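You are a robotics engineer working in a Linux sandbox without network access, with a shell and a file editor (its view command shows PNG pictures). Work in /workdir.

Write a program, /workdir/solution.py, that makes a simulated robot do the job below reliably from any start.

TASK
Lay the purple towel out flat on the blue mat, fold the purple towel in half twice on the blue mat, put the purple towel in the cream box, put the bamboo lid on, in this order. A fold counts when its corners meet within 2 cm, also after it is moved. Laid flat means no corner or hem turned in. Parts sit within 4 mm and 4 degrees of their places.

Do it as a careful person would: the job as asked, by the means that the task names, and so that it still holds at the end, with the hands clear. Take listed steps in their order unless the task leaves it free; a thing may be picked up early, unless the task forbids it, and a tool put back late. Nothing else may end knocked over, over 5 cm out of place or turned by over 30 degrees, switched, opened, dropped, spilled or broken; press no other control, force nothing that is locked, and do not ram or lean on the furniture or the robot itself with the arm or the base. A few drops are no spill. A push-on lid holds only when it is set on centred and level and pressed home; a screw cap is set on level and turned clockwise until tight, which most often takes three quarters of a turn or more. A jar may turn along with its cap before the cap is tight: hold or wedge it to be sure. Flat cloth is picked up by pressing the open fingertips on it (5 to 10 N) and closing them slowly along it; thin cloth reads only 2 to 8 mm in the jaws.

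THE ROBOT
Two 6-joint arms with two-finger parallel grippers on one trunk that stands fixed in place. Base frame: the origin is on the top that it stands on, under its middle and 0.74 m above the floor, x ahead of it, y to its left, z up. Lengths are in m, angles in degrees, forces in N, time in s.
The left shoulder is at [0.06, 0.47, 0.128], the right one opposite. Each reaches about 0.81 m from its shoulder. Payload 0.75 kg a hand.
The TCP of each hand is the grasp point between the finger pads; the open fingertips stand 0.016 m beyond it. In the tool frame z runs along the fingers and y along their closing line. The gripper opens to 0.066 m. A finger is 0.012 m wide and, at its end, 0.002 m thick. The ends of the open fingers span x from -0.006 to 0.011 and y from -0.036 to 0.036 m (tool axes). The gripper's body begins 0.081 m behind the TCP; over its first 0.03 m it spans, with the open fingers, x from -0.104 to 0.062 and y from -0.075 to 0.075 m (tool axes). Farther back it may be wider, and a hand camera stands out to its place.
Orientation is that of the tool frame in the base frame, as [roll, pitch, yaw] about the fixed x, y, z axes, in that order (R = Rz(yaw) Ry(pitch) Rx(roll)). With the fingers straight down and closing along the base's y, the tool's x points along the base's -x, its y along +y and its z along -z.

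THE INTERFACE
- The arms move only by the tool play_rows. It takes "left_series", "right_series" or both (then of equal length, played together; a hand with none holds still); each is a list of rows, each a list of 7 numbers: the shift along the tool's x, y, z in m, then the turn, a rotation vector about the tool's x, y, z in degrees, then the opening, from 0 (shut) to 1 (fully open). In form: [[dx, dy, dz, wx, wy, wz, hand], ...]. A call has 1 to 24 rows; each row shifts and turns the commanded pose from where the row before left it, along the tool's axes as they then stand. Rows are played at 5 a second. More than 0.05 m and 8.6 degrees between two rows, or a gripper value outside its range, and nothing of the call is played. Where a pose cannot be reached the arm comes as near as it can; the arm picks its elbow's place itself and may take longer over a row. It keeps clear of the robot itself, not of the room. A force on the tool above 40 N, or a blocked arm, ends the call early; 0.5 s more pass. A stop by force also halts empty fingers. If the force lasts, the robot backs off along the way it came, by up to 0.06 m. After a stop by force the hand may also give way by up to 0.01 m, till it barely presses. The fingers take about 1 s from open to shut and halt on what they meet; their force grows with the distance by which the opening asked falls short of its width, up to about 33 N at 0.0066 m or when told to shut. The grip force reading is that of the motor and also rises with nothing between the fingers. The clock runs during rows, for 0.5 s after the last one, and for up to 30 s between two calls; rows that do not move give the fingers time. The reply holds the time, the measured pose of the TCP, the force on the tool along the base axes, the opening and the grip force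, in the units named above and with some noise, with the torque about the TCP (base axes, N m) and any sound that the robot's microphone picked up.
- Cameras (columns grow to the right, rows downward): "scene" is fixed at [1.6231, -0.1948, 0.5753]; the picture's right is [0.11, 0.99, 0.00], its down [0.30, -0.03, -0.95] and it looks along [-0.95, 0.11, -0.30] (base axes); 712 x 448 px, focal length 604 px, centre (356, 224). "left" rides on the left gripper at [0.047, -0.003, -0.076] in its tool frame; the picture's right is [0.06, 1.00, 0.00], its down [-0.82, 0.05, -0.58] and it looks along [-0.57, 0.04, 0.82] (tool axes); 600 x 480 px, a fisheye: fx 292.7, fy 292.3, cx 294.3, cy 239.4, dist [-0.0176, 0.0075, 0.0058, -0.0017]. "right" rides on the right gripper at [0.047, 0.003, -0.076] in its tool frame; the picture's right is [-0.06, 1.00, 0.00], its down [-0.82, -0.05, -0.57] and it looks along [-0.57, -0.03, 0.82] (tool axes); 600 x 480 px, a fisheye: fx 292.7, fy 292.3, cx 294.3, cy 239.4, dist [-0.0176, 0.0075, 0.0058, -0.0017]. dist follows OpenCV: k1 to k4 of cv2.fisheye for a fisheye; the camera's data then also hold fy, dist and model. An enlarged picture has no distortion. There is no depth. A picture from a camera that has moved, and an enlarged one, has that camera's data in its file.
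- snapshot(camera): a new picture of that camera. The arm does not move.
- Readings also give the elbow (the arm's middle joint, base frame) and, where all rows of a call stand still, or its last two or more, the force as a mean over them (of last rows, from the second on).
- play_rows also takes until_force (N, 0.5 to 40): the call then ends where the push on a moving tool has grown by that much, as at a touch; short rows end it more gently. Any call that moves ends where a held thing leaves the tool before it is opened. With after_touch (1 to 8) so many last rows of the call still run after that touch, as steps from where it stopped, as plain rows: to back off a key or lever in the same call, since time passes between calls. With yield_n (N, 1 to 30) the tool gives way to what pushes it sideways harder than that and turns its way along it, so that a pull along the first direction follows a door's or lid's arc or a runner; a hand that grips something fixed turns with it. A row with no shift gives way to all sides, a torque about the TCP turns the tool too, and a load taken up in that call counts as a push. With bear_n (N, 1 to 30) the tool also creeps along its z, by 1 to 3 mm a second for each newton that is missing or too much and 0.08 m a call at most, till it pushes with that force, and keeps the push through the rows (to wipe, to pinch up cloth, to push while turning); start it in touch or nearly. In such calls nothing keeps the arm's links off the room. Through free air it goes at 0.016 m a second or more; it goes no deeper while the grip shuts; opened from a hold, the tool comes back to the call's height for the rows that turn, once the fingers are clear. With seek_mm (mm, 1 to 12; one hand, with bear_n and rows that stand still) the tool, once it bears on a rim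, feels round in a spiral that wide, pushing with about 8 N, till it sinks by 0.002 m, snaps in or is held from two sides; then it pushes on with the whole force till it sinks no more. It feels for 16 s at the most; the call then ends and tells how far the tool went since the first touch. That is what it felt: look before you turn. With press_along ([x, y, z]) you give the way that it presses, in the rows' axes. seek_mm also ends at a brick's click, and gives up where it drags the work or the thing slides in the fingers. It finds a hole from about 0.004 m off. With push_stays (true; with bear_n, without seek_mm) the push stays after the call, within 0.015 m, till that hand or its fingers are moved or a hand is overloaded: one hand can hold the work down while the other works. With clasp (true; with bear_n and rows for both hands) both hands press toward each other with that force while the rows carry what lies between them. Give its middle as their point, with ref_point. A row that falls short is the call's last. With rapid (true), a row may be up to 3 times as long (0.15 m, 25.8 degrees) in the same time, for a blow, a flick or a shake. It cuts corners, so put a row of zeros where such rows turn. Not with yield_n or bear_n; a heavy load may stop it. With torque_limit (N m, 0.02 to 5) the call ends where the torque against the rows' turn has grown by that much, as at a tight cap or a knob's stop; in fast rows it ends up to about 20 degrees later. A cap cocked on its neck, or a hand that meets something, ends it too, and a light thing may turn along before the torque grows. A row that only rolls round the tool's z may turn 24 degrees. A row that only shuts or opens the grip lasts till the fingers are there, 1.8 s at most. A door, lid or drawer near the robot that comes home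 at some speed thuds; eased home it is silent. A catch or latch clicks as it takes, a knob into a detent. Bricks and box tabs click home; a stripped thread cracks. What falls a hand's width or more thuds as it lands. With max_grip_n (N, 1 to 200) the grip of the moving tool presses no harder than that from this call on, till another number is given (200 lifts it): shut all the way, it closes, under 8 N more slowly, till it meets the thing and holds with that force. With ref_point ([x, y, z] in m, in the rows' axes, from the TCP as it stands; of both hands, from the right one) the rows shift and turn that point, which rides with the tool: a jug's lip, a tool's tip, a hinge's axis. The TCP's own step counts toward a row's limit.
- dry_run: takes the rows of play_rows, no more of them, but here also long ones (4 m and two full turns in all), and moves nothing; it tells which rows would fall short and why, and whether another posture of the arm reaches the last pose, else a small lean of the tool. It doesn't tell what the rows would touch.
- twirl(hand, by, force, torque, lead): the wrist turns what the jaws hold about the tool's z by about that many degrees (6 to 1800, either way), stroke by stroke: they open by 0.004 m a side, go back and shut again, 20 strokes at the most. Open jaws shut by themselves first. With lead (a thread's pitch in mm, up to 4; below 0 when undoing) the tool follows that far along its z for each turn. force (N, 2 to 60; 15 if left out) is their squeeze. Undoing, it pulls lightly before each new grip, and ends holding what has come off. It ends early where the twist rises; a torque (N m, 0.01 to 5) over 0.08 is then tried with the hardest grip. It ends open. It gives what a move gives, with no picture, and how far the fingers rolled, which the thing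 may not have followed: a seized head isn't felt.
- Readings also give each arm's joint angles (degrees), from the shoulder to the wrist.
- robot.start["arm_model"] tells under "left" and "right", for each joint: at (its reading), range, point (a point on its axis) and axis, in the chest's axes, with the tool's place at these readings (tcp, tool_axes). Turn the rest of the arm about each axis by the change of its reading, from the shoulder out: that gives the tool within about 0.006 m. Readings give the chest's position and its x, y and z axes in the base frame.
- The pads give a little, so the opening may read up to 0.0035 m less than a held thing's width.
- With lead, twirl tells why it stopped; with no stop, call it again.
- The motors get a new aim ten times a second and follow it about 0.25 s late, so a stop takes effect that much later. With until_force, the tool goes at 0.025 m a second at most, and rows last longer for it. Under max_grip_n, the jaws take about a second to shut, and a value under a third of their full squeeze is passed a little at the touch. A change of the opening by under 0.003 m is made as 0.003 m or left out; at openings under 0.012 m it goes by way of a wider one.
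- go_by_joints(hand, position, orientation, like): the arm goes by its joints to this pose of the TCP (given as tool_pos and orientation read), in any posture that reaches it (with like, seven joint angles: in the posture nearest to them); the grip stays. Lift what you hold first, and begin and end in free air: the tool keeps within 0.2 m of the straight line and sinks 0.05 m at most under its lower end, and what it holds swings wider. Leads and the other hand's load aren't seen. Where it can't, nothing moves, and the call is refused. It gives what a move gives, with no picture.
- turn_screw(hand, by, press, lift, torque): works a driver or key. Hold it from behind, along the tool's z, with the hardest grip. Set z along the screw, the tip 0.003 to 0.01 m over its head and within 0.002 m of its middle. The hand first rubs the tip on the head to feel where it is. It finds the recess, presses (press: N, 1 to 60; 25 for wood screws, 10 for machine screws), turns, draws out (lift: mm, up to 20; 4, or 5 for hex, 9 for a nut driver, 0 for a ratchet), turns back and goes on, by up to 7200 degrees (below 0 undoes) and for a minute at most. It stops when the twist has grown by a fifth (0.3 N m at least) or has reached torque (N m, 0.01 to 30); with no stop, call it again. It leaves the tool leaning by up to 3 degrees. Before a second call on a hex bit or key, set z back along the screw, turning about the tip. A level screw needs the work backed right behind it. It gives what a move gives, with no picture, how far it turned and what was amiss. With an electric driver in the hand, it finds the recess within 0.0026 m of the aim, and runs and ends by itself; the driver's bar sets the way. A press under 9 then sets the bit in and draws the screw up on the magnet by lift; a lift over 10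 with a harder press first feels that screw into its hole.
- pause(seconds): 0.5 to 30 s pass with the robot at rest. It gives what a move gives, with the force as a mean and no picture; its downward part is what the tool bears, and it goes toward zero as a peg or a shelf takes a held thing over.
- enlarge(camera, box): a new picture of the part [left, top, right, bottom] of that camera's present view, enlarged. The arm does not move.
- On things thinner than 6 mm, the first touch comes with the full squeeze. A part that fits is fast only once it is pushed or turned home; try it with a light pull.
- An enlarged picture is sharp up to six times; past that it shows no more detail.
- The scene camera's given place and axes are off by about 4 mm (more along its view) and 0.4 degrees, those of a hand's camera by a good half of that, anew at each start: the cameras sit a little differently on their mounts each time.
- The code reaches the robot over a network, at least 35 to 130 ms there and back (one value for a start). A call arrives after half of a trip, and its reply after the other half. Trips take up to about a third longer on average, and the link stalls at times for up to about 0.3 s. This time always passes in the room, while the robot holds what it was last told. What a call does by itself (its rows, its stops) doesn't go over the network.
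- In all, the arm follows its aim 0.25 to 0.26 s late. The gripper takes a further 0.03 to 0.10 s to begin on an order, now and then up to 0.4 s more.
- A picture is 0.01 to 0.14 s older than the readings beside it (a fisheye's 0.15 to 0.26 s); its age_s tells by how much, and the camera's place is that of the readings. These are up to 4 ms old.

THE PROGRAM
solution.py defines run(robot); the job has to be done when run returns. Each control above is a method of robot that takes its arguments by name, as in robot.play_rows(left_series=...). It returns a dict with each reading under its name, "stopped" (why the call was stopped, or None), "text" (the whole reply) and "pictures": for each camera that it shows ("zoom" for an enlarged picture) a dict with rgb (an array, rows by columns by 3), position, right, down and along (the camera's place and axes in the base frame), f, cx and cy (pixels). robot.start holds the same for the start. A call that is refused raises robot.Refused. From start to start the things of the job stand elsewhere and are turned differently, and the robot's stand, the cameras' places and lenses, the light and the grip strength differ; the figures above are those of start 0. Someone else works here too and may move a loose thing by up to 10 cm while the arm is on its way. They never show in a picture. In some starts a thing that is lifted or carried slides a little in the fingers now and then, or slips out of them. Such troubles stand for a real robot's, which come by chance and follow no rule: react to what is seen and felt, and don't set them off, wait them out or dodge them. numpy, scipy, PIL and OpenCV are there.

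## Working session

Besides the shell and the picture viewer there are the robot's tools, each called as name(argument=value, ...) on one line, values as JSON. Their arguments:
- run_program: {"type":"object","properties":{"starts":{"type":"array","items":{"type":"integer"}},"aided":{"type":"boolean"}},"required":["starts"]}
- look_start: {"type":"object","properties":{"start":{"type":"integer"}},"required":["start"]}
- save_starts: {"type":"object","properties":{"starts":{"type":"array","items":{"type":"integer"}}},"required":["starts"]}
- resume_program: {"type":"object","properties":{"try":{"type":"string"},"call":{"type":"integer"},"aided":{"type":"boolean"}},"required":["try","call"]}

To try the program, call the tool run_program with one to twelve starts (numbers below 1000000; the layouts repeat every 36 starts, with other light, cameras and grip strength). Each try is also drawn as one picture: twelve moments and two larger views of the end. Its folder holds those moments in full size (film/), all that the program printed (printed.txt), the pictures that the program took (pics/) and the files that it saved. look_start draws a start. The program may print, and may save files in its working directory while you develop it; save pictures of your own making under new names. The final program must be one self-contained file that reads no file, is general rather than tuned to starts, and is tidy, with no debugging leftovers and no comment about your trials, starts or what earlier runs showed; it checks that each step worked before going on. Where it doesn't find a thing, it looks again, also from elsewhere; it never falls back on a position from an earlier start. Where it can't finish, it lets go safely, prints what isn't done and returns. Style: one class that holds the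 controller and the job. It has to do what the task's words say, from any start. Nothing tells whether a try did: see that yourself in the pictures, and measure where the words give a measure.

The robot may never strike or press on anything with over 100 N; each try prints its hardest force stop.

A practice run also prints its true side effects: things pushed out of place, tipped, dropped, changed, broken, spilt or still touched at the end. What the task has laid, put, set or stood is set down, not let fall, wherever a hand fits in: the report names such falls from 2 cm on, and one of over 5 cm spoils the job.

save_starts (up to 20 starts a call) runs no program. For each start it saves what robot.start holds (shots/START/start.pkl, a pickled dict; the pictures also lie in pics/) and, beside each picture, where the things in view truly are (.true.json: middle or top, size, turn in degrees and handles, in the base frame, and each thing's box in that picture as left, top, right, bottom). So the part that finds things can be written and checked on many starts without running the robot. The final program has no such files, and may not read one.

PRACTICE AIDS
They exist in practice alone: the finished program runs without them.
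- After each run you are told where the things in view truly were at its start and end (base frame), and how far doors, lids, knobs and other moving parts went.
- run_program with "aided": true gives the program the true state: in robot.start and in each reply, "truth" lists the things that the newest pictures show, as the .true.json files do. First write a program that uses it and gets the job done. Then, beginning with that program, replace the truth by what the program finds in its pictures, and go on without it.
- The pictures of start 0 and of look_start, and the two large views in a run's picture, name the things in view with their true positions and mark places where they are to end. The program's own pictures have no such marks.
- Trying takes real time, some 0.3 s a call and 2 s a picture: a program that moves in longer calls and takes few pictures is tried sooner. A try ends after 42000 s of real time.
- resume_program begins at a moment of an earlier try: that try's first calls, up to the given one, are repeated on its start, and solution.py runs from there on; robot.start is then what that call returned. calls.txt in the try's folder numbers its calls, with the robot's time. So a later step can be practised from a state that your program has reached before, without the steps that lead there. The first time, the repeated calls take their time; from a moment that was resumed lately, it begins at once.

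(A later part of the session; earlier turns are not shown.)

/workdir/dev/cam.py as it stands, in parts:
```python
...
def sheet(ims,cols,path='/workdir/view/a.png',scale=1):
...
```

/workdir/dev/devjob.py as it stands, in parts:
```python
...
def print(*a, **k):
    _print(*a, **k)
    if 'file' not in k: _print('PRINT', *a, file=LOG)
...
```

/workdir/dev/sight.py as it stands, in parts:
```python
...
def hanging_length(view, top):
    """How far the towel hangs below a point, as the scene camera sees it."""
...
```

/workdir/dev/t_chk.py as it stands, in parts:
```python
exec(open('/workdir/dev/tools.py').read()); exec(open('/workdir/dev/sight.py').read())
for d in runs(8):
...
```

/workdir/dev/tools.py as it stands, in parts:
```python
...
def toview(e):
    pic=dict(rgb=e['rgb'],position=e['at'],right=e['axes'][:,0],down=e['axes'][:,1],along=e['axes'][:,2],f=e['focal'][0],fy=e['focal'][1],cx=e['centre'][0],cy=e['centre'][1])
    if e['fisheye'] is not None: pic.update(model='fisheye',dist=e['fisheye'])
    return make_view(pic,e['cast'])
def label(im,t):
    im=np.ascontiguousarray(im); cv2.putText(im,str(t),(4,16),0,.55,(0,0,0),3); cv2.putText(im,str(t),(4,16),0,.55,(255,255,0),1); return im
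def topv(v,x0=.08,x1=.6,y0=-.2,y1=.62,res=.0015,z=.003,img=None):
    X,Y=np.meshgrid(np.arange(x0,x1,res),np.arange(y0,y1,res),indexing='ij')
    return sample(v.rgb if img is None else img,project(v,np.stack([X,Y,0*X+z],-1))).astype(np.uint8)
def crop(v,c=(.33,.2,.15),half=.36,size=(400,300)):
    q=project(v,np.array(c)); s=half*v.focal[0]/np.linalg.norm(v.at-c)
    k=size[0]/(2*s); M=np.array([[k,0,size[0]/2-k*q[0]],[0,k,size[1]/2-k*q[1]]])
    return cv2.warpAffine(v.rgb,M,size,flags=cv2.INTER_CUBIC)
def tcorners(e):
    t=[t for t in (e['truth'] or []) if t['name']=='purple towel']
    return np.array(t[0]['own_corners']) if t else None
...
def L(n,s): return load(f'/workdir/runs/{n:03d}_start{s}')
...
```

```bash
cd /workdir; for s in 24 25 26 27 28 29; do echo == $s; grep -h "^STEP\|SETBACK\|PROGRESS\|TRUTH\|MOVED\|INBOX" runs/014_start$s/log.txt | grep -v "STEP survey\|STEP find\|STEP recover\|SETBACK in spread" | cut -c1-230; done
```

```text
== 24
  PROGRESS (-1,) -> -1 quad [[0.417, 0.337], [0.268, 0.542], [0.31, 0.58], [0.487, 0.507]] sides [0.254, 0.056, 0.192, 0.184] area 0.0273 unseen 17 creases 1144 flaws [1.1, 3.3, 2.1, 0.5]
  TRUTH corners [[0.389, 0.384, 0.003], [0.487, 0.504, 0.015], [0.265, 0.528, 0.003], [0.419, 0.384, 0.046]] open 0.25
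STEP spread at #24 t25.9 v10
STEP hang_by_tip at #24 t25.9 v10
STEP take_tail at #34 t45.4 v12
STEP take_long_edge at #49 t67.7 v14
SETBACK in take_long_edge: no long edge lies open
  PROGRESS (-1,) -> -1 quad [[0.192, 0.104], [0.224, 0.288], [0.429, 0.405], [0.344, -0.006]] sides [0.186, 0.237, 0.42, 0.188] area 0.0592 unseen 0 creases 391 flaws [0.3, 0.8, 2.0]
  TRUTH corners [[0.186, 0.104, 0.004], [0.426, 0.408, 0.019], [0.233, 0.253, 0.003], [0.267, 0.046, 0.009]] open 0.52
STEP spread at #62 t84.8 v18
STEP hang_by_tip at #62 t84.8 v18
STEP take_tail at #73 t110.3 v20
SETBACK in take_tail: the towel's free corner has not trailed out
  PROGRESS (-1,) -> -1 quad [[0.225, 0.232], [0.2, 0.259], [0.304, 0.454], [0.49, 0.368]] sides [0.037, 0.221, 0.205, 0.298] area 0.0383 unseen 0 creases 278 flaws [0.8, 1.7, 1.2]
  TRUTH corners [[0.414, 0.37, 0.003], [0.322, 0.242, 0.008], [0.289, 0.248, 0.003], [0.464, 0.339, 0.003]] open 0.33
STEP spread at #85 t126.4 v23
STEP hang_by_tip at #85 t126.4 v23
STEP take_tail at #95 t149.0 v25
STEP take_long_edge at #111 t172.0 v27
STEP lay at #120 t186.5 v29
  PROGRESS (-1,) -> -1 quad [[0.183, -0.027], [0.239, 0.343], [0.413, 0.312], [0.311, -0.066]] sides [0.375, 0.177, 0.392, 0.134] area 0.0613 unseen 0 creases 510 flaws [0.4, 0.4, 0.3, 2.9, 0.7]
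  TRUTH corners [[0.413, 0.312, 0.009], [0.31, -0.071, 0.007], [0.289, -0.046, 0.009], [0.339, 0.343, 0.008]] open 0.55
STEP spread at #130 t204.8 v32
STEP lay at #137 t216.6 v34
  PROGRESS (-1,) -> -1 quad [[0.225, -0.019], [0.239, 0.355], [0.514, 0.344], [0.506, -0.03]] sides [0.374, 0.275, 0.374, 0.28] area 0.1064 unseen 0 creases 4 flaws [0.4, 0.5, 0.4, 0.3, 3.3, 3.3]
  TRUTH corners [[0.517, 0.344, 0.009], [0.506, -0.046, 0.009], [0.211, -0.042, 0.004], [0.224, 0.357, 0.003]] open 0.99
STEP spread at #153 t239.1 v39
STEP lay at #160 t251.0 v41
  PROGRESS (-1,) -> -1 quad [[0.217, -0.046], [0.22, 0.344], [0.504, 0.34], [0.504, -0.044]] sides [0.39, 0.284, 0.383, 0.287] area 0.1114 unseen 0 creases 2 flaws [0.3, 0.4, 0.4, 0.2]
  TRUTH corners [[0.501, 0.34, 0.013], [0.506, -0.048, 0.005], [0.21, -0.054, 0.004], [0.21, 0.345, 0.003]] open 0.98
STEP spread at #173 t270.1 v45
STEP lay at #181 t285.2 v47
  PROGRESS (-1,) -> -1 quad [[0.217, -0.051], [0.213, 0.34], [0.5, 0.339], [0.504, -0.043]] sides [0.392, 0.287, 0.382, 0.287] area 0.1117 unseen 0 creases 0 flaws [0.3, 0.6, 0.6, 0.3]
  TRUTH corners [[0.498, 0.339, 0.013], [0.506, -0.049, 0.006], [0.211, -0.059, 0.005], [0.205, 0.34, 0.003]] open 0.99
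STEP spread at #194 t304.3 v51
STEP hang_by_tip at #194 t304.3 v51
STEP take_tail at #204 t323.0 v53
SETBACK in take_tail: the towel's free corner has not trailed out
  PROGRESS (-1,) -> -1 quad [[0.217, 0.318], [0.31, 0.515], [0.539, 0.432], [0.335, 0.275]] sides [0.218, 0.243, 0.258, 0.126] area 0.0393 unseen 0 creases 340 flaws [0.5, 0.8, 3.3, 2.5, 1.2]
  TRUTH corners [[0.336, 0.269, 0.003], [0.378, 0.403, 0.008], [0.544, 0.428, 0.014], [0.373, 0.315, 0.004]] open 0.35
STEP spread at #216 t338.6 v56
STEP hang_by_tip at #216 t338.6 v56
STEP take_tail at #227 t360.1 v58
STEP take_long_edge at #241 t381.1 v60
STEP lay at #250 t395.2 v62
  PROGRESS (-1,) -> -1 quad [[0.25, -0.047], [0.237, 0.34], [0.461, 0.384], [0.268, -0.054]] sides [0.387, 0.227, 0.478, 0.019] area 0.0447 unseen 0 creases 349 flaws [4.4, 2.3, 0.6]
  TRUTH corners [[0.455, 0.388, 0.015], [0.33, 0.184, 0.002], [0.269, -0.058, 0.009], [0.274, 0.335, 0.003]] open 0.42
STEP spread at #260 t409.4 v65
STEP hang_by_tip at #260 t409.4 v65
STEP take_tail at #270 t427.4 v67
== 25
  PROGRESS (-1,) -> -1 quad [[0.342, 0.361], [0.246, 0.607], [0.341, 0.602], [0.45, 0.497]] sides [0.264, 0.095, 0.151, 0.174] area 0.0253 unseen 25 creases 978 flaws [2.2, 1.2, 3.2, 2.4, 0.7]
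  TRUTH corners [[0.33, 0.411, 0.003], [0.447, 0.499, 0.01], [0.238, 0.557, 0.003], [0.36, 0.391, 0.04]] open 0.23
STEP spread at #27 t30.4 v11
STEP hang_by_tip at #27 t30.4 v11
STEP take_tail at #37 t49.5 v13
STEP take_long_edge at #52 t72.6 v15
STEP lay at #61 t87.2 v17
  PROGRESS (-1,) -> -1 quad [[0.231, -0.044], [0.221, 0.33], [0.506, 0.285], [0.463, 0.024]] sides [0.375, 0.289, 0.265, 0.243] area 0.0832 unseen 0 creases 252 flaws [1.8, 1.4, 0.5, 0.4]
  TRUTH corners [[0.361, 0.089, 0.005], [0.508, 0.29, 0.003], [0.215, 0.336, 0.003], [0.263, -0.015, 0.014]] open 0.73
STEP spread at #71 t102.5 v20
STEP hang_by_tip at #71 t102.5 v20
STEP take_tail at #81 t125.0 v22
STEP take_long_edge at #96 t152.1 v24
SETBACK in take_long_edge: no long edge lies open
  PROGRESS (-1,) -> -1 quad [[0.278, 0.005], [0.439, 0.411], [0.444, 0.408], [0.361, -0.02]] sides [0.437, 0.006, 0.436, 0.087] area 0.0583 unseen 0 creases 535 flaws [0.5, 1.8, 0.4, 2.6, 0.3]
  TRUTH corners [[0.203, 0.109, 0.009], [0.432, 0.415, 0.014], [0.221, 0.235, 0.003], [0.27, 0.004, 0.003]] open 0.51
STEP spread at #109 t170.0 v28
STEP hang_by_tip at #109 t170.0 v28
SETBACK in hang_by_tip: a hand does not get to its place
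  PROGRESS (-1,) -> -1 quad [[0.277, 0.006], [0.437, 0.409], [0.445, 0.407], [0.363, -0.018]] sides [0.433, 0.008, 0.433, 0.09] area 0.0585 unseen 0 creases 546 flaws [1.7, 0.5, 2.7, 0.4, 0.5]
  TRUTH corners [[0.203, 0.109, 0.009], [0.432, 0.415, 0.014], [0.221, 0.235, 0.003], [0.27, 0.004, 0.003]] open 0.51
STEP spread at #120 t184.8 v31
STEP hang_by_tip at #120 t184.8 v31
STEP take_tail at #130 t204.0 v33
STEP take_long_edge at #145 t228.0 v35
STEP lay at #154 t241.9 v37
  PROGRESS (-1,) -> -1 quad [[0.231, -0.027], [0.235, 0.341], [0.523, 0.343], [0.511, -0.048]] sides [0.368, 0.287, 0.391, 0.281] area 0.108 unseen 0 creases 3 flaws [0.7, 0.5, 0.5, 0.6]
  TRUTH corners [[0.509, -0.05, 0.003], [0.523, 0.349, 0.003], [0.227, 0.343, 0.003], [0.224, -0.037, 0.004]] open 0.97
STEP spread at #164 t256.8 v40
STEP lay at #171 t268.1 v42
  PROGRESS (-1,) -> -1 quad [[0.221, -0.037], [0.218, 0.347], [0.504, 0.346], [0.511, -0.032]] sides [0.384, 0.286, 0.377, 0.29] area 0.1109 unseen 0 creases 2 flaws [0.3, 0.4, 0.5, 0.3]
  TRUTH corners [[0.51, -0.041, 0.003], [0.506, 0.349, 0.003], [0.21, 0.352, 0.003], [0.214, -0.048, 0.004]] open 0.99
STEP spread at #181 t283.5 v45
STEP lay at #189 t296.6 v47
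  PROGRESS (-1,) -> -1 quad [[0.221, -0.031], [0.219, 0.323], [0.509, 0.347], [0.498, -0.05]] sides [0.354, 0.291, 0.397, 0.278] area 0.1007 unseen 0 creases 36 flaws [0.3, 1.6, 3.2, 4.1, 0.2]
  TRUTH corners [[0.509, -0.041, 0.003], [0.511, 0.351, 0.003], [0.215, 0.355, 0.003], [0.214, -0.044, 0.004]] open 1.0
STEP spread at #199 t312.4 v50
STEP hang_by_tip at #199 t312.4 v50
STEP take_tail at #210 t335.5 v52
STEP take_long_edge at #224 t358.3 v54
SETBACK in take_long_edge: no long edge lies open
  PROGRESS (-1,) -> -1 quad [[0.198, 0.086], [0.341, 0.35], [0.422, 0.398], [0.36, 0.006]] sides [0.3, 0.094, 0.397, 0.181] area 0.0463 unseen 0 creases 971 flaws [0.5, 0.4, 2.7, 3.3, 1.8]
  TRUTH corners [[0.407, 0.403, 0.008], [0.189, 0.09, 0.003], [0.27, 0.036, 0.008], [0.212, 0.223, 0.003]] open 0.41
STEP spread at #237 t376.7 v58
STEP hang_by_tip at #237 t376.7 v58
STEP take_tail at #248 t399.0 v60
SETBACK in take_tail: the towel's free corner has not trailed out
  PROGRESS (-1,) -> -1 quad [[0.283, 0.198], [0.221, 0.341], [0.338, 0.431], [0.487, 0.313]] sides [0.156, 0.148, 0.19, 0.234] area 0.0328 unseen 0 creases 477 flaws [0.7, 1.8, 1.7, 1.4, 0.7, 2.2]
  TRUTH corners [[0.28, 0.196, 0.003], [0.386, 0.412, 0.005], [0.466, 0.337, 0.003], [0.251, 0.225, 0.007]] open 0.29
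STEP spread at #260 t420.3 v63
STEP hang_by_tip at #260 t420.3 v63
STEP take_tail at #270 t439.3 v65
== 26
  PROGRESS (-1,) -> -1 quad [[0.372, 0.36], [0.24, 0.573], [0.337, 0.592], [0.46, 0.511]] sides [0.251, 0.099, 0.147, 0.174] area 0.0239 unseen 0 creases 936 flaws [1.4, 3.1, 4.9, 1.2, 30.6, 2.6, 1.0]
  TRUTH corners [[0.359, 0.399, 0.003], [0.458, 0.509, 0.01], [0.245, 0.525, 0.003], [0.387, 0.39, 0.041]] open 0.22
STEP spread at #18 t21.5 v8
STEP hang_by_tip at #18 t21.5 v8
STEP take_tail at #28 t40.6 v10
STEP take_long_edge at #43 t63.9 v12
SETBACK in take_long_edge: no long edge lies open
  PROGRESS (-1,) -> -1 quad [[0.267, 0.034], [0.221, 0.287], [0.436, 0.411], [0.358, 0.0]] sides [0.257, 0.248, 0.418, 0.098] area 0.0596 unseen 0 creases 446 flaws [0.4, 2.9, 0.4, 2.0]
  TRUTH corners [[0.215, 0.088, 0.005], [0.429, 0.415, 0.013], [0.227, 0.261, 0.003], [0.262, 0.033, 0.003]] open 0.53
STEP spread at #56 t81.5 v16
STEP hang_by_tip at #56 t81.5 v16
SETBACK in hang_by_tip: a hand does not get to its place
SETBACK in survey: a hand does not get to its place
== 27
  PROGRESS (-1,) -> -1 quad [[0.377, 0.339], [0.291, 0.576], [0.343, 0.601], [0.492, 0.475]] sides [0.252, 0.058, 0.195, 0.178] area 0.0244 unseen 0 creases 706 flaws [1.0, 2.6, 2.3, 2.1, 2.6]
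  TRUTH corners [[0.365, 0.391, 0.003], [0.493, 0.476, 0.004], [0.284, 0.551, 0.003], [0.402, 0.38, 0.051]] open 0.22
STEP spread at #15 t17.2 v7
STEP hang_by_tip at #15 t17.2 v7
STEP take_tail at #26 t37.2 v9
STEP take_long_edge at #40 t58.9 v11
STEP lay at #49 t76.5 v13
  PROGRESS (-1,) -> -1 quad [[0.234, -0.029], [0.217, 0.355], [0.499, 0.369], [0.513, -0.019]] sides [0.384, 0.282, 0.388, 0.28] area 0.1099 unseen 0 creases 0 flaws [0.3, 0.5, 0.3, 0.4]
  TRUTH corners [[0.517, -0.024, 0.003], [0.502, 0.375, 0.003], [0.212, 0.356, 0.01], [0.227, -0.031, 0.005]] open 0.97
STEP spread at #59 t90.9 v16
STEP lay at #66 t102.6 v18
  PROGRESS (-1,) -> -1 quad [[0.221, -0.029], [0.221, 0.363], [0.502, 0.361], [0.508, -0.024]] sides [0.392, 0.281, 0.386, 0.288] area 0.1118 unseen 0 creases 0 flaws [0.3, 0.6, 0.9, 0.4]
  TRUTH corners [[0.511, -0.027, 0.003], [0.509, 0.365, 0.004], [0.216, 0.365, 0.01], [0.217, -0.033, 0.004]] open 0.99
STEP spread at #76 t117.6 v21
STEP lay at #83 t133.3 v23
  PROGRESS (-1,) -> 0 quad [[0.229, -0.026], [0.215, 0.359], [0.498, 0.373], [0.516, -0.018]] sides [0.386, 0.284, 0.392, 0.287] area 0.1126 unseen 0 creases 0 flaws [0.6, 0.3, 0.4, 0.3]
  TRUTH corners [[0.519, -0.022, 0.003], [0.502, 0.377, 0.004], [0.211, 0.36, 0.012], [0.224, -0.029, 0.003]] open 1.0
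STEP fold_across at #93 t148.1 v26
  PROGRESS (0,) -> 1 quad [[0.244, -0.023], [0.23, 0.361], [0.365, 0.367], [0.387, -0.02]] sides [0.385, 0.135, 0.388, 0.143] area 0.0585 unseen 0 creases 642 flaws [0.8, 0.4, 1.0, 0.4]
  TRUTH corners [[0.258, -0.026, 0.022], [0.23, 0.354, 0.015], [0.227, 0.366, 0.012], [0.24, -0.031, 0.004]] open 0.53
STEP fold_along at #114 t174.6 v33
  PROGRESS (1,) -> 2 quad [[0.237, 0.011], [0.222, 0.191], [0.374, 0.197], [0.378, 0.012]] sides [0.181, 0.152, 0.185, 0.141] area 0.0273 unseen 0 creases 269 flaws [0.4, 0.4, 2.3, 1.6, 0.4, 0.4]
  TRUTH corners [[0.247, 0.003, 0.01], [0.237, 0.004, 0.013], [0.235, 0.01, 0.018], [0.235, -0.003, 0.004]] open 0.28
STEP put_in_box at #137 t201.7 v39
  MOVED? False [([0.32, -0.164, 0.028], 79.0)]
  MOVED? False [([0.32, -0.164, 0.028], 79.0)]
  INBOX corners [[0.265, -0.102, 0.008], [0.254, -0.098, 0.009], [0.253, -0.096, 0.015], [0.375, -0.144, 0.008]] open 0.25
STEP put_lid_on at #160 t234.1 v45
STEP grip_knob at #173 t248.3 v50
  MOVED? False [([0.32, -0.164, 0.028], 79.0)]
STEP work_in at #184 t260.3 v53
== 28
  PROGRESS (-1,) -> -1 quad [[0.35, 0.264], [0.24, 0.504], [0.257, 0.526], [0.447, 0.413]] sides [0.264, 0.027, 0.222, 0.177] area 0.025 unseen 0 creases 1264 flaws [1.2, 1.3, 3.1, 2.4, 0.6]
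  TRUTH corners [[0.329, 0.308, 0.003], [0.447, 0.407, 0.012], [0.232, 0.463, 0.003], [0.367, 0.31, 0.047]] open 0.23
STEP spread at #18 t18.4 v8
STEP hang_by_tip at #18 t18.4 v8
STEP take_tail at #28 t37.9 v10
STEP take_long_edge at #43 t62.2 v12
STEP lay at #52 t75.9 v14
  PROGRESS (-1,) -> -1 quad [[0.206, -0.119], [0.216, 0.259], [0.499, 0.22], [0.452, -0.061]] sides [0.378, 0.286, 0.285, 0.253] area 0.0856 unseen 0 creases 4 flaws [1.5, 1.1, 0.5, 0.4]
  TRUTH corners [[0.373, -0.001, 0.003], [0.502, 0.218, 0.004], [0.212, 0.255, 0.009], [0.244, -0.127, 0.003]] open 0.75
STEP spread at #62 t95.0 v17
STEP lay at #69 t106.6 v19
  PROGRESS (-1,) -> -1 quad [[0.232, -0.117], [0.228, 0.28], [0.509, 0.234], [0.457, -0.152]] sides [0.396, 0.285, 0.389, 0.227] area 0.1041 unseen 0 creases 26 flaws [0.5, 0.4, 0.5, 0.3]
  TRUTH corners [[0.457, -0.159, 0.006], [0.512, 0.233, 0.004], [0.224, 0.276, 0.01], [0.283, -0.101, 0.003]] open 0.91
STEP spread at #79 t122.0 v22
STEP lay at #86 t137.3 v24
  PROGRESS (-1,) -> 0 quad [[0.215, -0.121], [0.214, 0.271], [0.501, 0.267], [0.505, -0.121]] sides [0.392, 0.287, 0.388, 0.29] area 0.1143 unseen 0 creases 0 flaws [0.4, 0.4, 0.7, 0.3]
  TRUTH corners [[0.507, -0.128, 0.003], [0.505, 0.265, 0.004], [0.21, 0.267, 0.009], [0.211, -0.129, 0.008]] open 0.99
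STEP fold_across at #96 t152.0 v27
  PROGRESS (0,) -> 1 quad [[0.242, -0.135], [0.227, 0.264], [0.366, 0.268], [0.374, -0.125]] sides [0.399, 0.139, 0.393, 0.132] area 0.0571 unseen 0 creases 419 flaws [0.9, 0.4, 0.8, 0.6]
  TRUTH corners [[0.239, -0.142, 0.016], [0.221, 0.253, 0.018], [0.225, 0.266, 0.008], [0.229, -0.13, 0.008]] open 0.52
STEP fold_along at #118 t177.9 v34
SETBACK in survey: a hand does not get to its place
== 29
  PROGRESS (-1,) -> -1 quad [[0.359, 0.349], [0.222, 0.561], [0.316, 0.582], [0.444, 0.501]] sides [0.252, 0.096, 0.151, 0.174] area 0.0244 unseen 0 creases 1026 flaws [1.2, 1.2, 7.5, 2.5, 0.9]
  TRUTH corners [[0.35, 0.394, 0.003], [0.448, 0.505, 0.01], [0.233, 0.519, 0.003], [0.378, 0.386, 0.042]] open 0.22
STEP spread at #18 t20.8 v8
STEP hang_by_tip at #18 t20.8 v8
STEP take_tail at #28 t39.3 v10
SETBACK in take_tail: the towel's free corner has not trailed out
  PROGRESS (-1,) -> -1 quad [[0.237, 0.232], [0.292, 0.405], [0.415, 0.366], [0.331, 0.198]] sides [0.182, 0.129, 0.188, 0.1] area 0.0273 unseen 0 creases 1069 flaws [0.5, 0.3, 0.6, 1.9, 1.5, 2.0]
  TRUTH corners [[0.344, 0.304, 0.019], [0.384, 0.396, 0.003], [0.307, 0.399, 0.022], [0.335, 0.199, 0.006]] open 0.24
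STEP spread at #40 t55.3 v13
STEP hang_by_tip at #40 t55.3 v13
STEP take_tail at #50 t74.8 v15
STEP take_long_edge at #66 t102.4 v17
SETBACK in take_long_edge: no long edge lies open
  PROGRESS (-1,) -> -1 quad [[0.185, -0.042], [0.216, 0.17], [0.473, 0.056], [0.429, -0.031]] sides [0.214, 0.281, 0.098, 0.244] area 0.0476 unseen 0 creases 770 flaws [0.7, 2.0, 0.8, 1.6, 0.2]
  TRUTH corners [[0.237, 0.026, 0.003], [0.483, 0.058, 0.003], [0.216, 0.175, 0.007], [0.217, -0.059, 0.017]] open 0.43
STEP spread at #79 t119.6 v21
STEP hang_by_tip at #79 t119.6 v21
STEP take_tail at #90 t143.8 v23
SETBACK in take_tail: the towel's free corner has not trailed out
  PROGRESS (-1,) -> -1 quad [[0.236, 0.351], [0.347, 0.454], [0.508, 0.382], [0.373, 0.21]] sides [0.152, 0.177, 0.219, 0.196] area 0.0344 unseen 0 creases 398 flaws [15.1, 0.4, 0.5, 2.1, 1.9]
  TRUTH corners [[0.266, 0.241, 0.012], [0.257, 0.312, 0.003], [0.516, 0.385, 0.008], [0.306, 0.352, 0.008]] open 0.31
STEP spread at #102 t159.9 v26
STEP hang_by_tip at #102 t159.9 v26
STEP take_tail at #112 t177.9 v28
STEP take_long_edge at #127 t203.2 v30
SETBACK in take_long_edge: no long edge lies open
  PROGRESS (-1,) -> -1 quad [[0.221, -0.04], [0.387, 0.384], [0.409, 0.348], [0.291, -0.047]] sides [0.455, 0.042, 0.413, 0.071] area 0.0341 unseen 0 creases 238 flaws [1.4, 0.9, 1.6, 3.6, 2.2]
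  TRUTH corners [[0.224, -0.042, 0.017], [0.334, 0.149, 0.003], [0.391, 0.392, 0.009], [0.392, 0.028, 0.034]] open 0.32
STEP spread at #140 t220.2 v34
STEP hang_by_tip at #140 t220.2 v34
STEP take_tail at #151 t240.8 v36
STEP take_long_edge at #166 t264.1 v38
STEP lay at #175 t277.5 v40
  PROGRESS (-1,) -> -1 quad [[0.203, -0.034], [0.212, 0.295], [0.466, 0.297], [0.249, -0.088]] sides [0.329, 0.254, 0.442, 0.071] area 0.0526 unseen 0 creases 436 flaws [1.1, 4.6, 0.7]
  TRUTH corners [[0.202, 0.297, 0.003], [0.243, -0.084, 0.013], [0.305, 0.119, 0.004], [0.449, 0.322, 0.02]] open 0.46
STEP spread at #185 t297.0 v43
STEP hang_by_tip at #185 t297.0 v43
SETBACK in hang_by_tip: a hand does not get to its place
  PROGRESS (-1,) -> -1 quad [[0.205, -0.042], [0.206, 0.293], [0.465, 0.3], [0.249, -0.088]] sides [0.335, 0.259, 0.445, 0.064] area 0.0527 unseen 0 creases 443 flaws [1.4, 4.3, 0.6]
  TRUTH corners [[0.202, 0.297, 0.003], [0.243, -0.084, 0.013], [0.305, 0.119, 0.004], [0.449, 0.322, 0.02]] open 0.46
STEP spread at #196 t310.3 v46
STEP hang_by_tip at #196 t310.3 v46
STEP take_tail at #206 t328.5 v48
STEP take_long_edge at #221 t351.7 v50
STEP lay at #230 t364.8 v52
  PROGRESS (-1,) -> -1 quad [[0.241, -0.083], [0.203, 0.288], [0.489, 0.318], [0.258, -0.081]] sides [0.373, 0.287, 0.462, 0.017] area 0.0545 unseen 0 creases 433 flaws [3.8, 2.1, 0.9]
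  TRUTH corners [[0.202, 0.291, 0.003], [0.241, -0.08, 0.01], [0.311, 0.172, 0.003], [0.489, 0.325, 0.016]] open 0.48
STEP spread at #240 t379.8 v55
STEP hang_by_tip at #240 t379.8 v55
STEP take_tail at #251 t402.8 v57
SETBACK in take_tail: the towel's free corner has not trailed out
  PROGRESS (-1,) -> -1 quad [[0.217, 0.314], [0.261, 0.463], [0.471, 0.356], [0.289, 0.221]] sides [0.155, 0.236, 0.227, 0.118] area 0.0341 unseen 0 creases 628 flaws [0.4, 0.4, 1.1, 0.3]
  TRUTH corners [[0.448, 0.348, 0.047], [0.252, 0.305, 0.008], [0.283, 0.22, 0.003], [0.297, 0.447, 0.003]] open 0.29
STEP spread at #263 t419.5 v60
STEP hang_by_tip at #263 t419.5 v60
STEP take_tail at #274 t443.9 v62
SETBACK in take_tail: the towel's free corner has not trailed out
```

```bash
cd /workdir; grep -n -B12 "does not get" runs/014_start26/log.txt | cut -c1-330 | head -60; echo; grep -n -B9 "does not get" runs/014_start28/log.txt | cut -c1-330 | head -24
```

```text
62-  PROGRESS (-1,) -> -1 quad [[0.267, 0.034], [0.221, 0.287], [0.436, 0.411], [0.358, 0.0]] sides [0.257, 0.248, 0.418, 0.098] area 0.0596 unseen 0 creases 446 flaws [0.4, 2.9, 0.4, 2.0]
63-  TRUTH corners [[0.215, 0.088, 0.005], [0.429, 0.415, 0.013], [0.227, 0.261, 0.003], [0.262, 0.033, 0.003]] open 0.53
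64-STEP spread at #56 t81.5 v16
65-STEP hang_by_tip at #56 t81.5 v16
66-    #57 t85.0 w8 n13 |l [0.3499, 0.0239, 0.1356] [179.1, 0.5, 118.2] F[-8.0, 11.7, -2.8] o0.0659 g0.0  left hand out of reach, approached as far as the arm can: row 11 (row 11: the arm would meet the other arm; short by 0.005 m and 1.0 degrees)
67-    #58 t85.8 w3 n2 |l [0.3513, 0.0211, 0.1328] [179.1, 1.1, 117.8] F[-1.2, 3.1, 0.7] o0.0659 g0.1  left hand out of reach, approached as far as the arm can: row 1 (row 1: the arm would meet the other arm; short by 0.03 m and 1.0 degrees)
68-    #59 t86.8 w2 n2 |l [0.3485, 0.0192, 0.0745] [179.2, 0.2, 116.7] F[0.1, -1.1, 2.9] o0.0659 g0.1 
69-    #61 look left v16 True [3.4 1.6 0.8] [-0.1  1.  -2.4] pose [  0.351   0.021   0.059 -65.807  -0.196   0.183] cpu 0.1
70-    #62 t89.0 w3 n2 |l [0.3479, 0.0193, 0.0735] [179.2, 0.1, 116.6] F[-0.4, -0.7, 3.0] o0.0659 g0.1  left hand out of reach, approached as far as the arm can: row 1 (row 1: the arm would meet the other arm; short by 0.026 m and 0.0 degrees)
71-    #63 t89.8 w2 n2 |l [0.3478, 0.0193, 0.0733] [179.2, 0.1, 116.6] F[0.5, -0.5, 2.0] o0.0659 g0.1  left hand out of reach, approached as far as the arm can: row 1 (row 1: the arm would meet the other arm; short by 0.026 m and 0.0 degrees)
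72-    #64 t90.6 w2 n2 |l [0.3477, 0.0196, 0.0729] [179.2, 0.0, 116.6] F[0.2, -0.1, 3.1] o0.0659 g0.1  left hand out of reach, approached as far as the arm can: row 1 (row 1: the arm would meet the other arm; short by 0.025 m and 0.0 degrees)
73-    #65 t91.4 w3 n2 |l [0.3476, 0.0196, 0.0727] [179.2, 0.0, 116.6] F[0.8, 0.7, 2.3] o0.0659 g0.0  left hand out of reach, approached as far as the arm can: row 1 (row 1: the arm would meet the other arm; short by 0.025 m and 0.0 degrees)
74:SETBACK in hang_by_tip: a hand does not get to its place
75:SETBACK in spread: a hand does not get to its place
76:PRINT Trying again: a hand does not get to its place.
77-STEP recover at #65 t91.4 v17
78-    #66 t92.2 w2 n14 |l [0.3465, 0.0208, 0.0727] [179.3, -0.5, 116.6] F[-4.0, 5.2, -1.3] o0.0659 g0.0 |r [0.2858, -0.0055, 0.2961] [165.7, 10.3, -179.3] F[-2.4, -6.9, -4.3] o0.0659 g0.1  left hand out of reach, approached as far as the arm can: row 1 (row 1: the arm would meet the other arm; short by 0.022 m and 0.0 degrees)
79-    #67 t93.0 w2 n14 |l [0.3465, 0.0208, 0.0727] [179.3, -0.5, 116.6] F[-3.2, 5.6, -0.1] o0.0659 g0.1 |r [0.2858, -0.0055, 0.2961] [165.7, 10.3, -179.3] F[-1.2, -5.9, -3.4] o0.0659 g0.1  left hand out of reach, approached as far as the arm can: row 1 (row 1: the arm would meet the other arm; short by 0.026 m and 0.0 degrees)
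80-    #68 t93.8 w2 n14 |l [0.3464, 0.0207, 0.0727] [179.3, -0.5, 116.6] F[-3.2, 5.1, -1.0] o0.0659 g0.1 |r [0.2858, -0.0055, 0.296] [165.7, 10.3, -179.3] F[-1.6, -6.2, -4.5] o0.0659 g0.1  left hand out of reach, approached as far as the arm can: row 1 (row 1: the arm would meet the other arm; short by 0.026 m and 0.0 degrees)
81-    #69 t94.6 w3 n14 |l [0.3464, 0.0207, 0.0727] [179.3, -0.5, 116.5] F[-3.4, 5.7, 0.1] o0.0659 g0.1 |r [0.2858, -0.0054, 0.296] [165.7, 10.3, -179.3] F[-1.7, -5.6, -2.4] o0.0659 g0.0  left hand out of reach, approached as far as the arm can: row 1 (row 1: the arm would meet the other arm; short by 0.026 m and 0.0 degrees)
82:PRINT While clearing the hands: a hand does not get to its place.
83-STEP survey at #69 t94.6 v17
84-    #71 scene v17
85-    #72 t96.6 w2 n12 |l [0.3463, 0.0205, 0.0727] [179.3, -0.5, 116.5] F[-3.0, 5.1, -0.5] o0.0659 g0.1 |r [0.2857, -0.0052, 0.2961] [165.7, 10.3, -179.3] F[-1.7, -6.2, -2.9] o0.0659 g0.1  left hand out of reach, approached as far as the arm can: row 1 (row 1: the arm would meet the other arm; short by 0.026 m and 0.0 degrees)
86-    #73 t97.4 w2 n12 |l [0.3463, 0.0205, 0.0726] [179.3, -0.5, 116.5] F[-2.1, 5.1, -0.6] o0.0659 g0.0 |r [0.2857, -0.0052, 0.2961] [165.7, 10.3, -179.3] F[-3.1, -5.7, -3.3] o0.0659 g0.0  left hand out of reach, approached as far as the arm can: row 1 (row 1: the arm would meet the other arm; short by 0.026 m and 0.0 degrees)
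87-    #74 t98.2 w2 n12 |l [0.3463, 0.0204, 0.0726] [179.3, -0.5, 116.5] F[-2.5, 4.4, -0.2] o0.0659 g0.1 |r [0.2857, -0.0051, 0.2961] [165.7, 10.3, -179.3] F[-2.1, -5.0, -2.8] o0.0659 g0.1  left hand out of reach, approached as far as the arm can: row 1 (row 1: the arm would meet the other arm; short by 0.026 m and 0.0 degrees)
88-    #75 t99.0 w2 n12 |l [0.3462, 0.0204, 0.0726] [179.3, -0.5, 116.5] F[-2.2, 3.8, -0.3] o0.0659 g0.1 |r [0.2857, -0.0051, 0.296] [165.7, 10.3, -179.3] F[-1.7, -5.1, -2.1] o0.0659 g0.1  left hand out of reach, approached as far as the arm can: row 1 (row 1: the arm would meet the other arm; short by 0.027 m and 0.0 degrees)
89:SETBACK in survey: a hand does not get to its place
90:PRINT Stopped: a hand does not get to its place.
91-STEP recover at #75 t99.0 v18
92-    #76 t99.8 w2 n14 |l [0.3462, 0.0203, 0.0726] [179.3, -0.5, 116.5] F[-2.1, 3.4, -0.9] o0.0659 g0.0 |r [0.2857, -0.005, 0.296] [165.7, 10.3, -179.3] F[-1.6, -5.7, -2.0] o0.0659 g0.1  left hand out of reach, approached as far as the arm can: row 1 (row 1: the arm would meet the other arm; short by 0.026 m and 0.0 degrees)
93-    #77 t100.6 w2 n14 |l [0.3462, 0.0203, 0.0726] [179.3, -0.5, 116.5] F[-1.5, 3.1, -0.9] o0.0659 g0.1 |r [0.2857, -0.005, 0.296] [165.7, 10.3, -179.3] F[-1.7, -4.1, -1.6] o0.0659 g0.0  left hand out of reach, approached as far as the arm can: row 1 (row 1: the arm would meet the other arm; short by 0.026 m and 0.0 degrees)
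94-    #78 t101.4 w2 n14 |l [0.3461, 0.0203, 0.0726] [179.3, -0.5, 116.5] F[-2.5, 3.0, -0.4] o0.0659 g0.1 |r [0.2856, -0.005, 0.296] [165.7, 10.3, -179.3] F[-1.1, -4.2, -3.4] o0.0659 g0.1  left hand out of reach, approached as far as the arm can: row 1 (row 1: the arm would meet the other arm; short by 0.026 m and 0.0 degrees)
95-    #79 t102.2 w2 n14 |l [0.3462, 0.0203, 0.0725] [179.3, -0.5, 116.5] F[-1.9, 3.2, -0.2] o0.0659 g0.0 |r [0.2856, -0.0049, 0.2959] [165.7, 10.3, -179.3] F[-2.0, -4.5, -1.7] o0.0659 g0.0  left hand out of reach, approached as far as the arm can: row 1 (row 1: the arm would meet the other arm; short by 0.026 m and 0.0 degrees)
96:PRINT While clearing the hands: a hand does not get to its place.

136-    #130 t193.9 w10 n1 |l [0.2926, -0.0557, 0.0459] [-179.0, -3.9, 179.3] F[-7.4, 16.0, -0.9] o0.0053 g29.9 
137-    #131 t195.1 w11 n1 |l [0.294, -0.0568, 0.0462] [-179.1, -3.5, 179.6] F[-8.0, 16.6, -0.9] o0.0262 g0.0 
138-    #132 t196.1 w9 n2 |l [0.2945, -0.0655, 0.0771] [-179.1, -3.4, 179.5] F[-3.1, 7.7, -0.3] o0.0262 g0.0  left hand out of reach, approached as far as the arm can: row 2 (row 2: the arm is stretched; short by 0.018 m and 0.0 degrees)
139-STEP survey at #132 t196.1 v36
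140-    #134 scene v36
141-    #135 t198.8 w4 n10 |l [0.2945, -0.0656, 0.0785] [-179.1, -3.4, 179.5] F[-1.8, 6.2, 0.7] o0.0661 g0.2 |r [0.258, -0.064, 0.3131] [180.0, 2.6, -178.0] F[-1.6, -3.5, -2.1] o0.0658 g0.1  left hand out of reach, approached as far as the arm can: row 1 (row 1: the arm would meet the other arm; short by 0.024 m and 5.0 degrees)
142-    #136 t199.6 w2 n10 |l [0.2945, -0.0656, 0.0785] [-179.1, -3.4, 179.5] F[-2.8, 5.4, 0.4] o0.0661 g0.0 |r [0.2579, -0.0643, 0.313] [-179.9, 2.6, -178.0] F[-4.0, -10.1, -8.1] o0.0658 g0.1  left hand out of reach, approached as far as the arm can: row 1 (row 1: the arm would meet the other arm; short by 0.025 m and 5.0 degre
143-    #137 t200.4 w2 n10 |l [0.2944, -0.0657, 0.0785] [-179.1, -3.4, 179.5] F[-1.3, 4.2, 0.9] o0.0661 g0.0 |r [0.2579, -0.0641, 0.3131] [-179.8, 2.5, -178.0] F[-5.8, -13.1, -10.0] o0.0658 g0.0  left hand out of reach, approached as far as the arm can: row 1 (row 1: the arm would meet the other arm; short by 0.025 m and 5.0 deg
144-    #138 t201.2 w2 n10 |l [0.2944, -0.0658, 0.0785] [-179.1, -3.4, 179.5] F[-2.1, 5.3, 1.3] o0.0661 g0.0 |r [0.2579, -0.064, 0.3131] [-179.9, 2.6, -178.0] F[-5.8, -11.9, -9.2] o0.0658 g0.1  left hand out of reach, approached as far as the arm can: row 1 (row 1: the arm would meet the other arm; short by 0.024 m and 5.0 degre
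145:SETBACK in survey: a hand does not get to its place
146:PRINT Stopped: a hand does not get to its place.
147-STEP recover at #138 t201.2 v37
148-    #139 t202.1 w3 n16 |l [0.2943, -0.0658, 0.0785] [-179.1, -3.4, 179.5] F[-1.3, 4.2, 0.4] o0.0661 g0.0 |r [0.2579, -0.0639, 0.3132] [-179.9, 2.6, -178.0] F[-5.5, -12.5, -8.7] o0.0658 g0.0  left hand out of reach, approached as far as the arm can: row 1 (row 1: the arm would meet the other arm; short by 0.025 m and 5.0 degr
149-    #140 t202.9 w2 n16 |l [0.2943, -0.0659, 0.0785] [-179.1, -3.4, 179.5] F[-2.3, 4.4, 0.9] o0.0661 g0.1 |r [0.258, -0.0637, 0.3144] [-179.9, 2.6, -178.0] F[-5.6, -13.3, -9.6] o0.0658 g0.0  left hand out of reach, approached as far as the arm can: row 1 (row 1: the arm would meet the other arm; short by 0.026 m and 5.0 degre
150-    #141 t203.7 w2 n16 |l [0.2942, -0.0659, 0.0785] [-179.1, -3.4, 179.5] F[-1.7, 4.1, 1.0] o0.0661 g0.1 |r [0.2584, -0.0627, 0.3145] [179.9, 2.7, -178.0] F[3.0, 4.6, 5.3] o0.0658 g0.1  left hand out of reach, approached as far as the arm can: row 1 (row 1: the arm would meet the other arm; short by 0.024 m and 5.0 degrees)
151-    #142 t204.5 w2 n16 |l [0.2942, -0.066, 0.0785] [-179.1, -3.4, 179.5] F[-0.8, 3.7, 0.8] o0.0661 g0.0 |r [0.2589, -0.0623, 0.3115] [-179.9, 2.6, -178.0] F[4.8, 7.7, 7.2] o0.0658 g0.0  left hand out of reach, approached as far as the arm can: row 1 (row 1: the arm would meet the other arm; short by 0.025 m and 5.0 degrees)
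152:PRINT While clearing the hands: a hand does not get to its place.
```

```bash
cd /workdir; python - <<'E'
exec(open('/workdir/dev/tools.py').read())
ims=[]
for s in (24,25,26,27,28,29):
    V,C=L(14,s)
    for i,e in enumerate(V):
        if e['step']=='take_long_edge' and (i==0 or V[i-1]['step']!='take_long_edge'):
            v=toview(e); im=topv(v,x0=.08,x1=.56,y0=-.15,y1=.5,res=.002)
            c=tcorners(e)
            if c is not None:
                for k,p in enumerate(c): cv2.putText(im,str(k),(int((p[1]+.15)/.002)-4,int((p[0]-.08)/.002)+4),0,.45,(255,255,0),1)
            ims.append(label(im,f'{s} v{i}'))
print(len(ims)); sheet(ims,4)
E
```

```text
14
```

View /workdir/view/a.png

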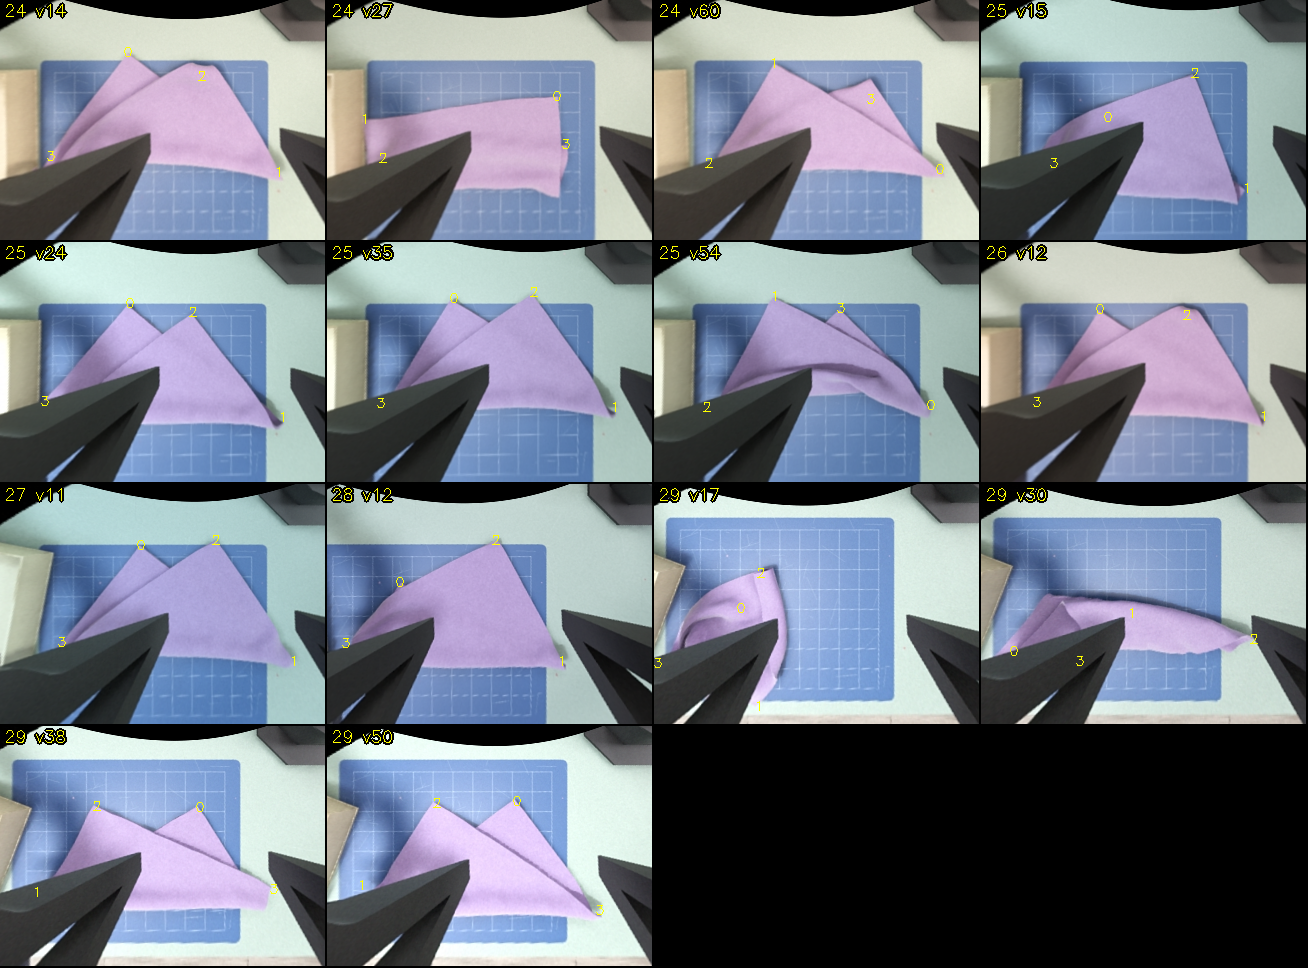

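```bash
cd /workdir; python - <<'E'
exec(open('/workdir/dev/tools.py').read())
ims=[]
for s in (24,25,29):
    V,C=L(14,s)
    for i,e in enumerate(V):
        if e['step']=='hang_by_tip' and e['name']=='scene' and i+1<len(V):
            v=toview(e); top=e['poses']['left'][:3]
            n=V[i+1]; ok=V[i+2]['step'] if i+2<len(V) else ''
            a=label(crop(v,(.3,.1,.25),.33,(220,220)),f'{s} v{i} L{hanging_length(v,top):.2f}')
            c=tcorners(e)
            d=np.linalg.norm(c-top,axis=1)
            print(s,i,ok,'len',round(hanging_length(v,top),3),'corner dists',np.sort(d).round(3),'z',np.sort(c[:,2]).round(3),'then',tcorners(n).round(2).tolist(), n['poses']['left'][:3].round(3))
            b=cv2.resize(topv(toview(n),x0=.12,x1=.48,y0=0,y1=.36,res=.002),(220,220))
            ims.append(np.hstack([a,label(np.ascontiguousarray(b),ok)]))
print(len(ims)); sheet(ims,3)
E
```

```text
24 11 take_tail len 0.414 corner dists [0.024 0.229 0.332 0.437] z [0.065 0.166 0.272 0.499] then [[0.27, 0.27, 0.0], [0.3, 0.4, 0.27], [0.31, 0.37, 0.02], [0.29, 0.09, 0.0]] [0.298 0.381 0.246]
24 19 survey len 0.424 corner dists [0.024 0.151 0.331 0.398] z [0.108 0.171 0.38  0.492] then [[0.35, 0.42, 0.11], [0.32, 0.24, 0.01], [0.29, 0.25, 0.0], [0.32, 0.36, 0.22]] [0.3   0.383 0.252]
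24 24 take_tail len 0.407 corner dists [0.05  0.136 0.328 0.39 ] z [0.108 0.176 0.365 0.524] then [[0.31, 0.43, 0.09], [0.28, 0.2, 0.0], [0.29, 0.25, 0.01], [0.34, 0.38, 0.23]] [0.292 0.388 0.236]
24 52 survey len 0.47 corner dists [0.04  0.248 0.347 0.47 ] z [0.039 0.165 0.267 0.54 ] then [[0.34, 0.27, 0.0], [0.37, 0.39, 0.06], [0.3, 0.35, 0.32], [0.37, 0.32, 0.0]] [0.298 0.379 0.299]
24 57 take_tail len 0.401 corner dists [0.025 0.231 0.34  0.448] z [0.055 0.154 0.285 0.488] then [[0.29, 0.41, 0.25], [0.28, 0.18, 0.0], [0.29, 0.03, 0.01], [0.31, 0.42, 0.0]] [0.296 0.38  0.233]
24 66 take_tail len 0.458 corner dists [0.02  0.23  0.319 0.436] z [0.071 0.185 0.272 0.504] then [[0.3, 0.4, 0.32], [0.31, 0.35, 0.0], [0.39, 0.14, 0.02], [0.28, 0.45, 0.06]] [0.301 0.381 0.29 ]
25 12 take_tail len 0.452 corner dists [0.035 0.23  0.325 0.439] z [0.059 0.17  0.268 0.488] then [[0.3, 0.35, 0.0], [0.3, 0.4, 0.3], [0.33, 0.37, 0.06], [0.28, 0.18, 0.0]] [0.298 0.379 0.283]
25 21 take_tail len 0.47 corner dists [0.026 0.238 0.363 0.471] z [0.029 0.136 0.269 0.488] then [[0.25, 0.33, 0.0], [0.29, 0.4, 0.31], [0.35, 0.42, 0.07], [0.29, 0.15, 0.0]] [0.297 0.381 0.303]
25 32 take_tail len 0.449 corner dists [0.033 0.212 0.333 0.449] z [0.052 0.169 0.291 0.495] then [[0.3, 0.34, 0.01], [0.3, 0.4, 0.3], [0.34, 0.39, 0.07], [0.27, 0.11, 0.0]] [0.299 0.381 0.279]
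25 51 take_tail len 0.444 corner dists [0.003 0.241 0.348 0.459] z [0.044 0.155 0.267 0.495] then [[0.29, 0.38, 0.28], [0.25, 0.32, 0.0], [0.26, 0.11, 0.01], [0.3, 0.42, 0.02]] [0.298 0.385 0.278]
25 59 survey len 0.405 corner dists [0.051 0.124 0.336 0.385] z [0.116 0.179 0.391 0.512] then [[0.28, 0.2, 0.0], [0.33, 0.42, 0.11], [0.34, 0.37, 0.22], [0.25, 0.22, 0.01]] [0.298 0.381 0.237]
25 64 take_tail len 0.38 corner dists [0.036 0.12  0.332 0.374] z [0.125 0.179 0.386 0.468] then [[0.29, 0.18, 0.0], [0.34, 0.39, 0.09], [0.31, 0.39, 0.18], [0.28, 0.2, 0.01]] [0.296 0.381 0.213]
29 9 survey len 0.464 corner dists [0.034 0.235 0.338 0.442] z [0.053 0.157 0.263 0.477] then [[0.34, 0.3, 0.02], [0.31, 0.41, 0.3], [0.32, 0.4, 0.07], [0.34, 0.2, 0.01]] [0.303 0.378 0.294]
29 14 take_tail len 0.362 corner dists [0.072 0.213 0.254 0.335] z [0.173 0.264 0.291 0.431] then [[0.27, 0.38, 0.0], [0.3, 0.4, 0.12], [0.32, 0.23, 0.02], [0.38, 0.21, 0.0]] [0.298 0.384 0.194]
29 22 survey len 0.47 corner dists [0.009 0.272 0.377 0.482] z [0.013 0.117 0.232 0.502] then [[0.27, 0.25, 0.01], [0.26, 0.34, 0.06], [0.3, 0.37, 0.32], [0.32, 0.35, 0.01]] [0.299 0.378 0.302]
29 27 take_tail len 0.451 corner dists [0.032 0.195 0.306 0.43 ] z [0.073 0.208 0.313 0.485] then [[0.29, 0.18, 0.01], [0.38, 0.32, 0.08], [0.3, 0.42, 0.3], [0.28, 0.3, 0.01]] [0.299 0.385 0.281]
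29 35 take_tail len 0.439 corner dists [0.036 0.254 0.33  0.442] z [0.072 0.174 0.25  0.518] then [[0.29, 0.48, 0.04], [0.36, 0.12, 0.0], [0.28, 0.32, 0.01], [0.3, 0.39, 0.32]] [0.296 0.381 0.273]
29 47 take_tail len 0.45 corner dists [0.026 0.212 0.315 0.421] z [0.086 0.186 0.295 0.497] then [[0.23, 0.38, 0.08], [0.33, 0.12, 0.0], [0.3, 0.37, 0.0], [0.3, 0.4, 0.31]] [0.3   0.378 0.281]
29 56 survey len 0.461 corner dists [0.005 0.277 0.373 0.492] z [0.003 0.127 0.223 0.486] then [[0.3, 0.38, 0.3], [0.25, 0.3, 0.01], [0.28, 0.22, 0.0], [0.3, 0.46, 0.05]] [0.295 0.383 0.295]
29 61  len 0.47 corner dists [0.021 0.215 0.364 0.457] z [0.042 0.132 0.283 0.479] then [[0.32, 0.35, 0.12], [0.33, 0.29, 0.01], [0.28, 0.35, 0.01], [0.3, 0.4, 0.3]] [0.298 0.383 0.302]
20
```

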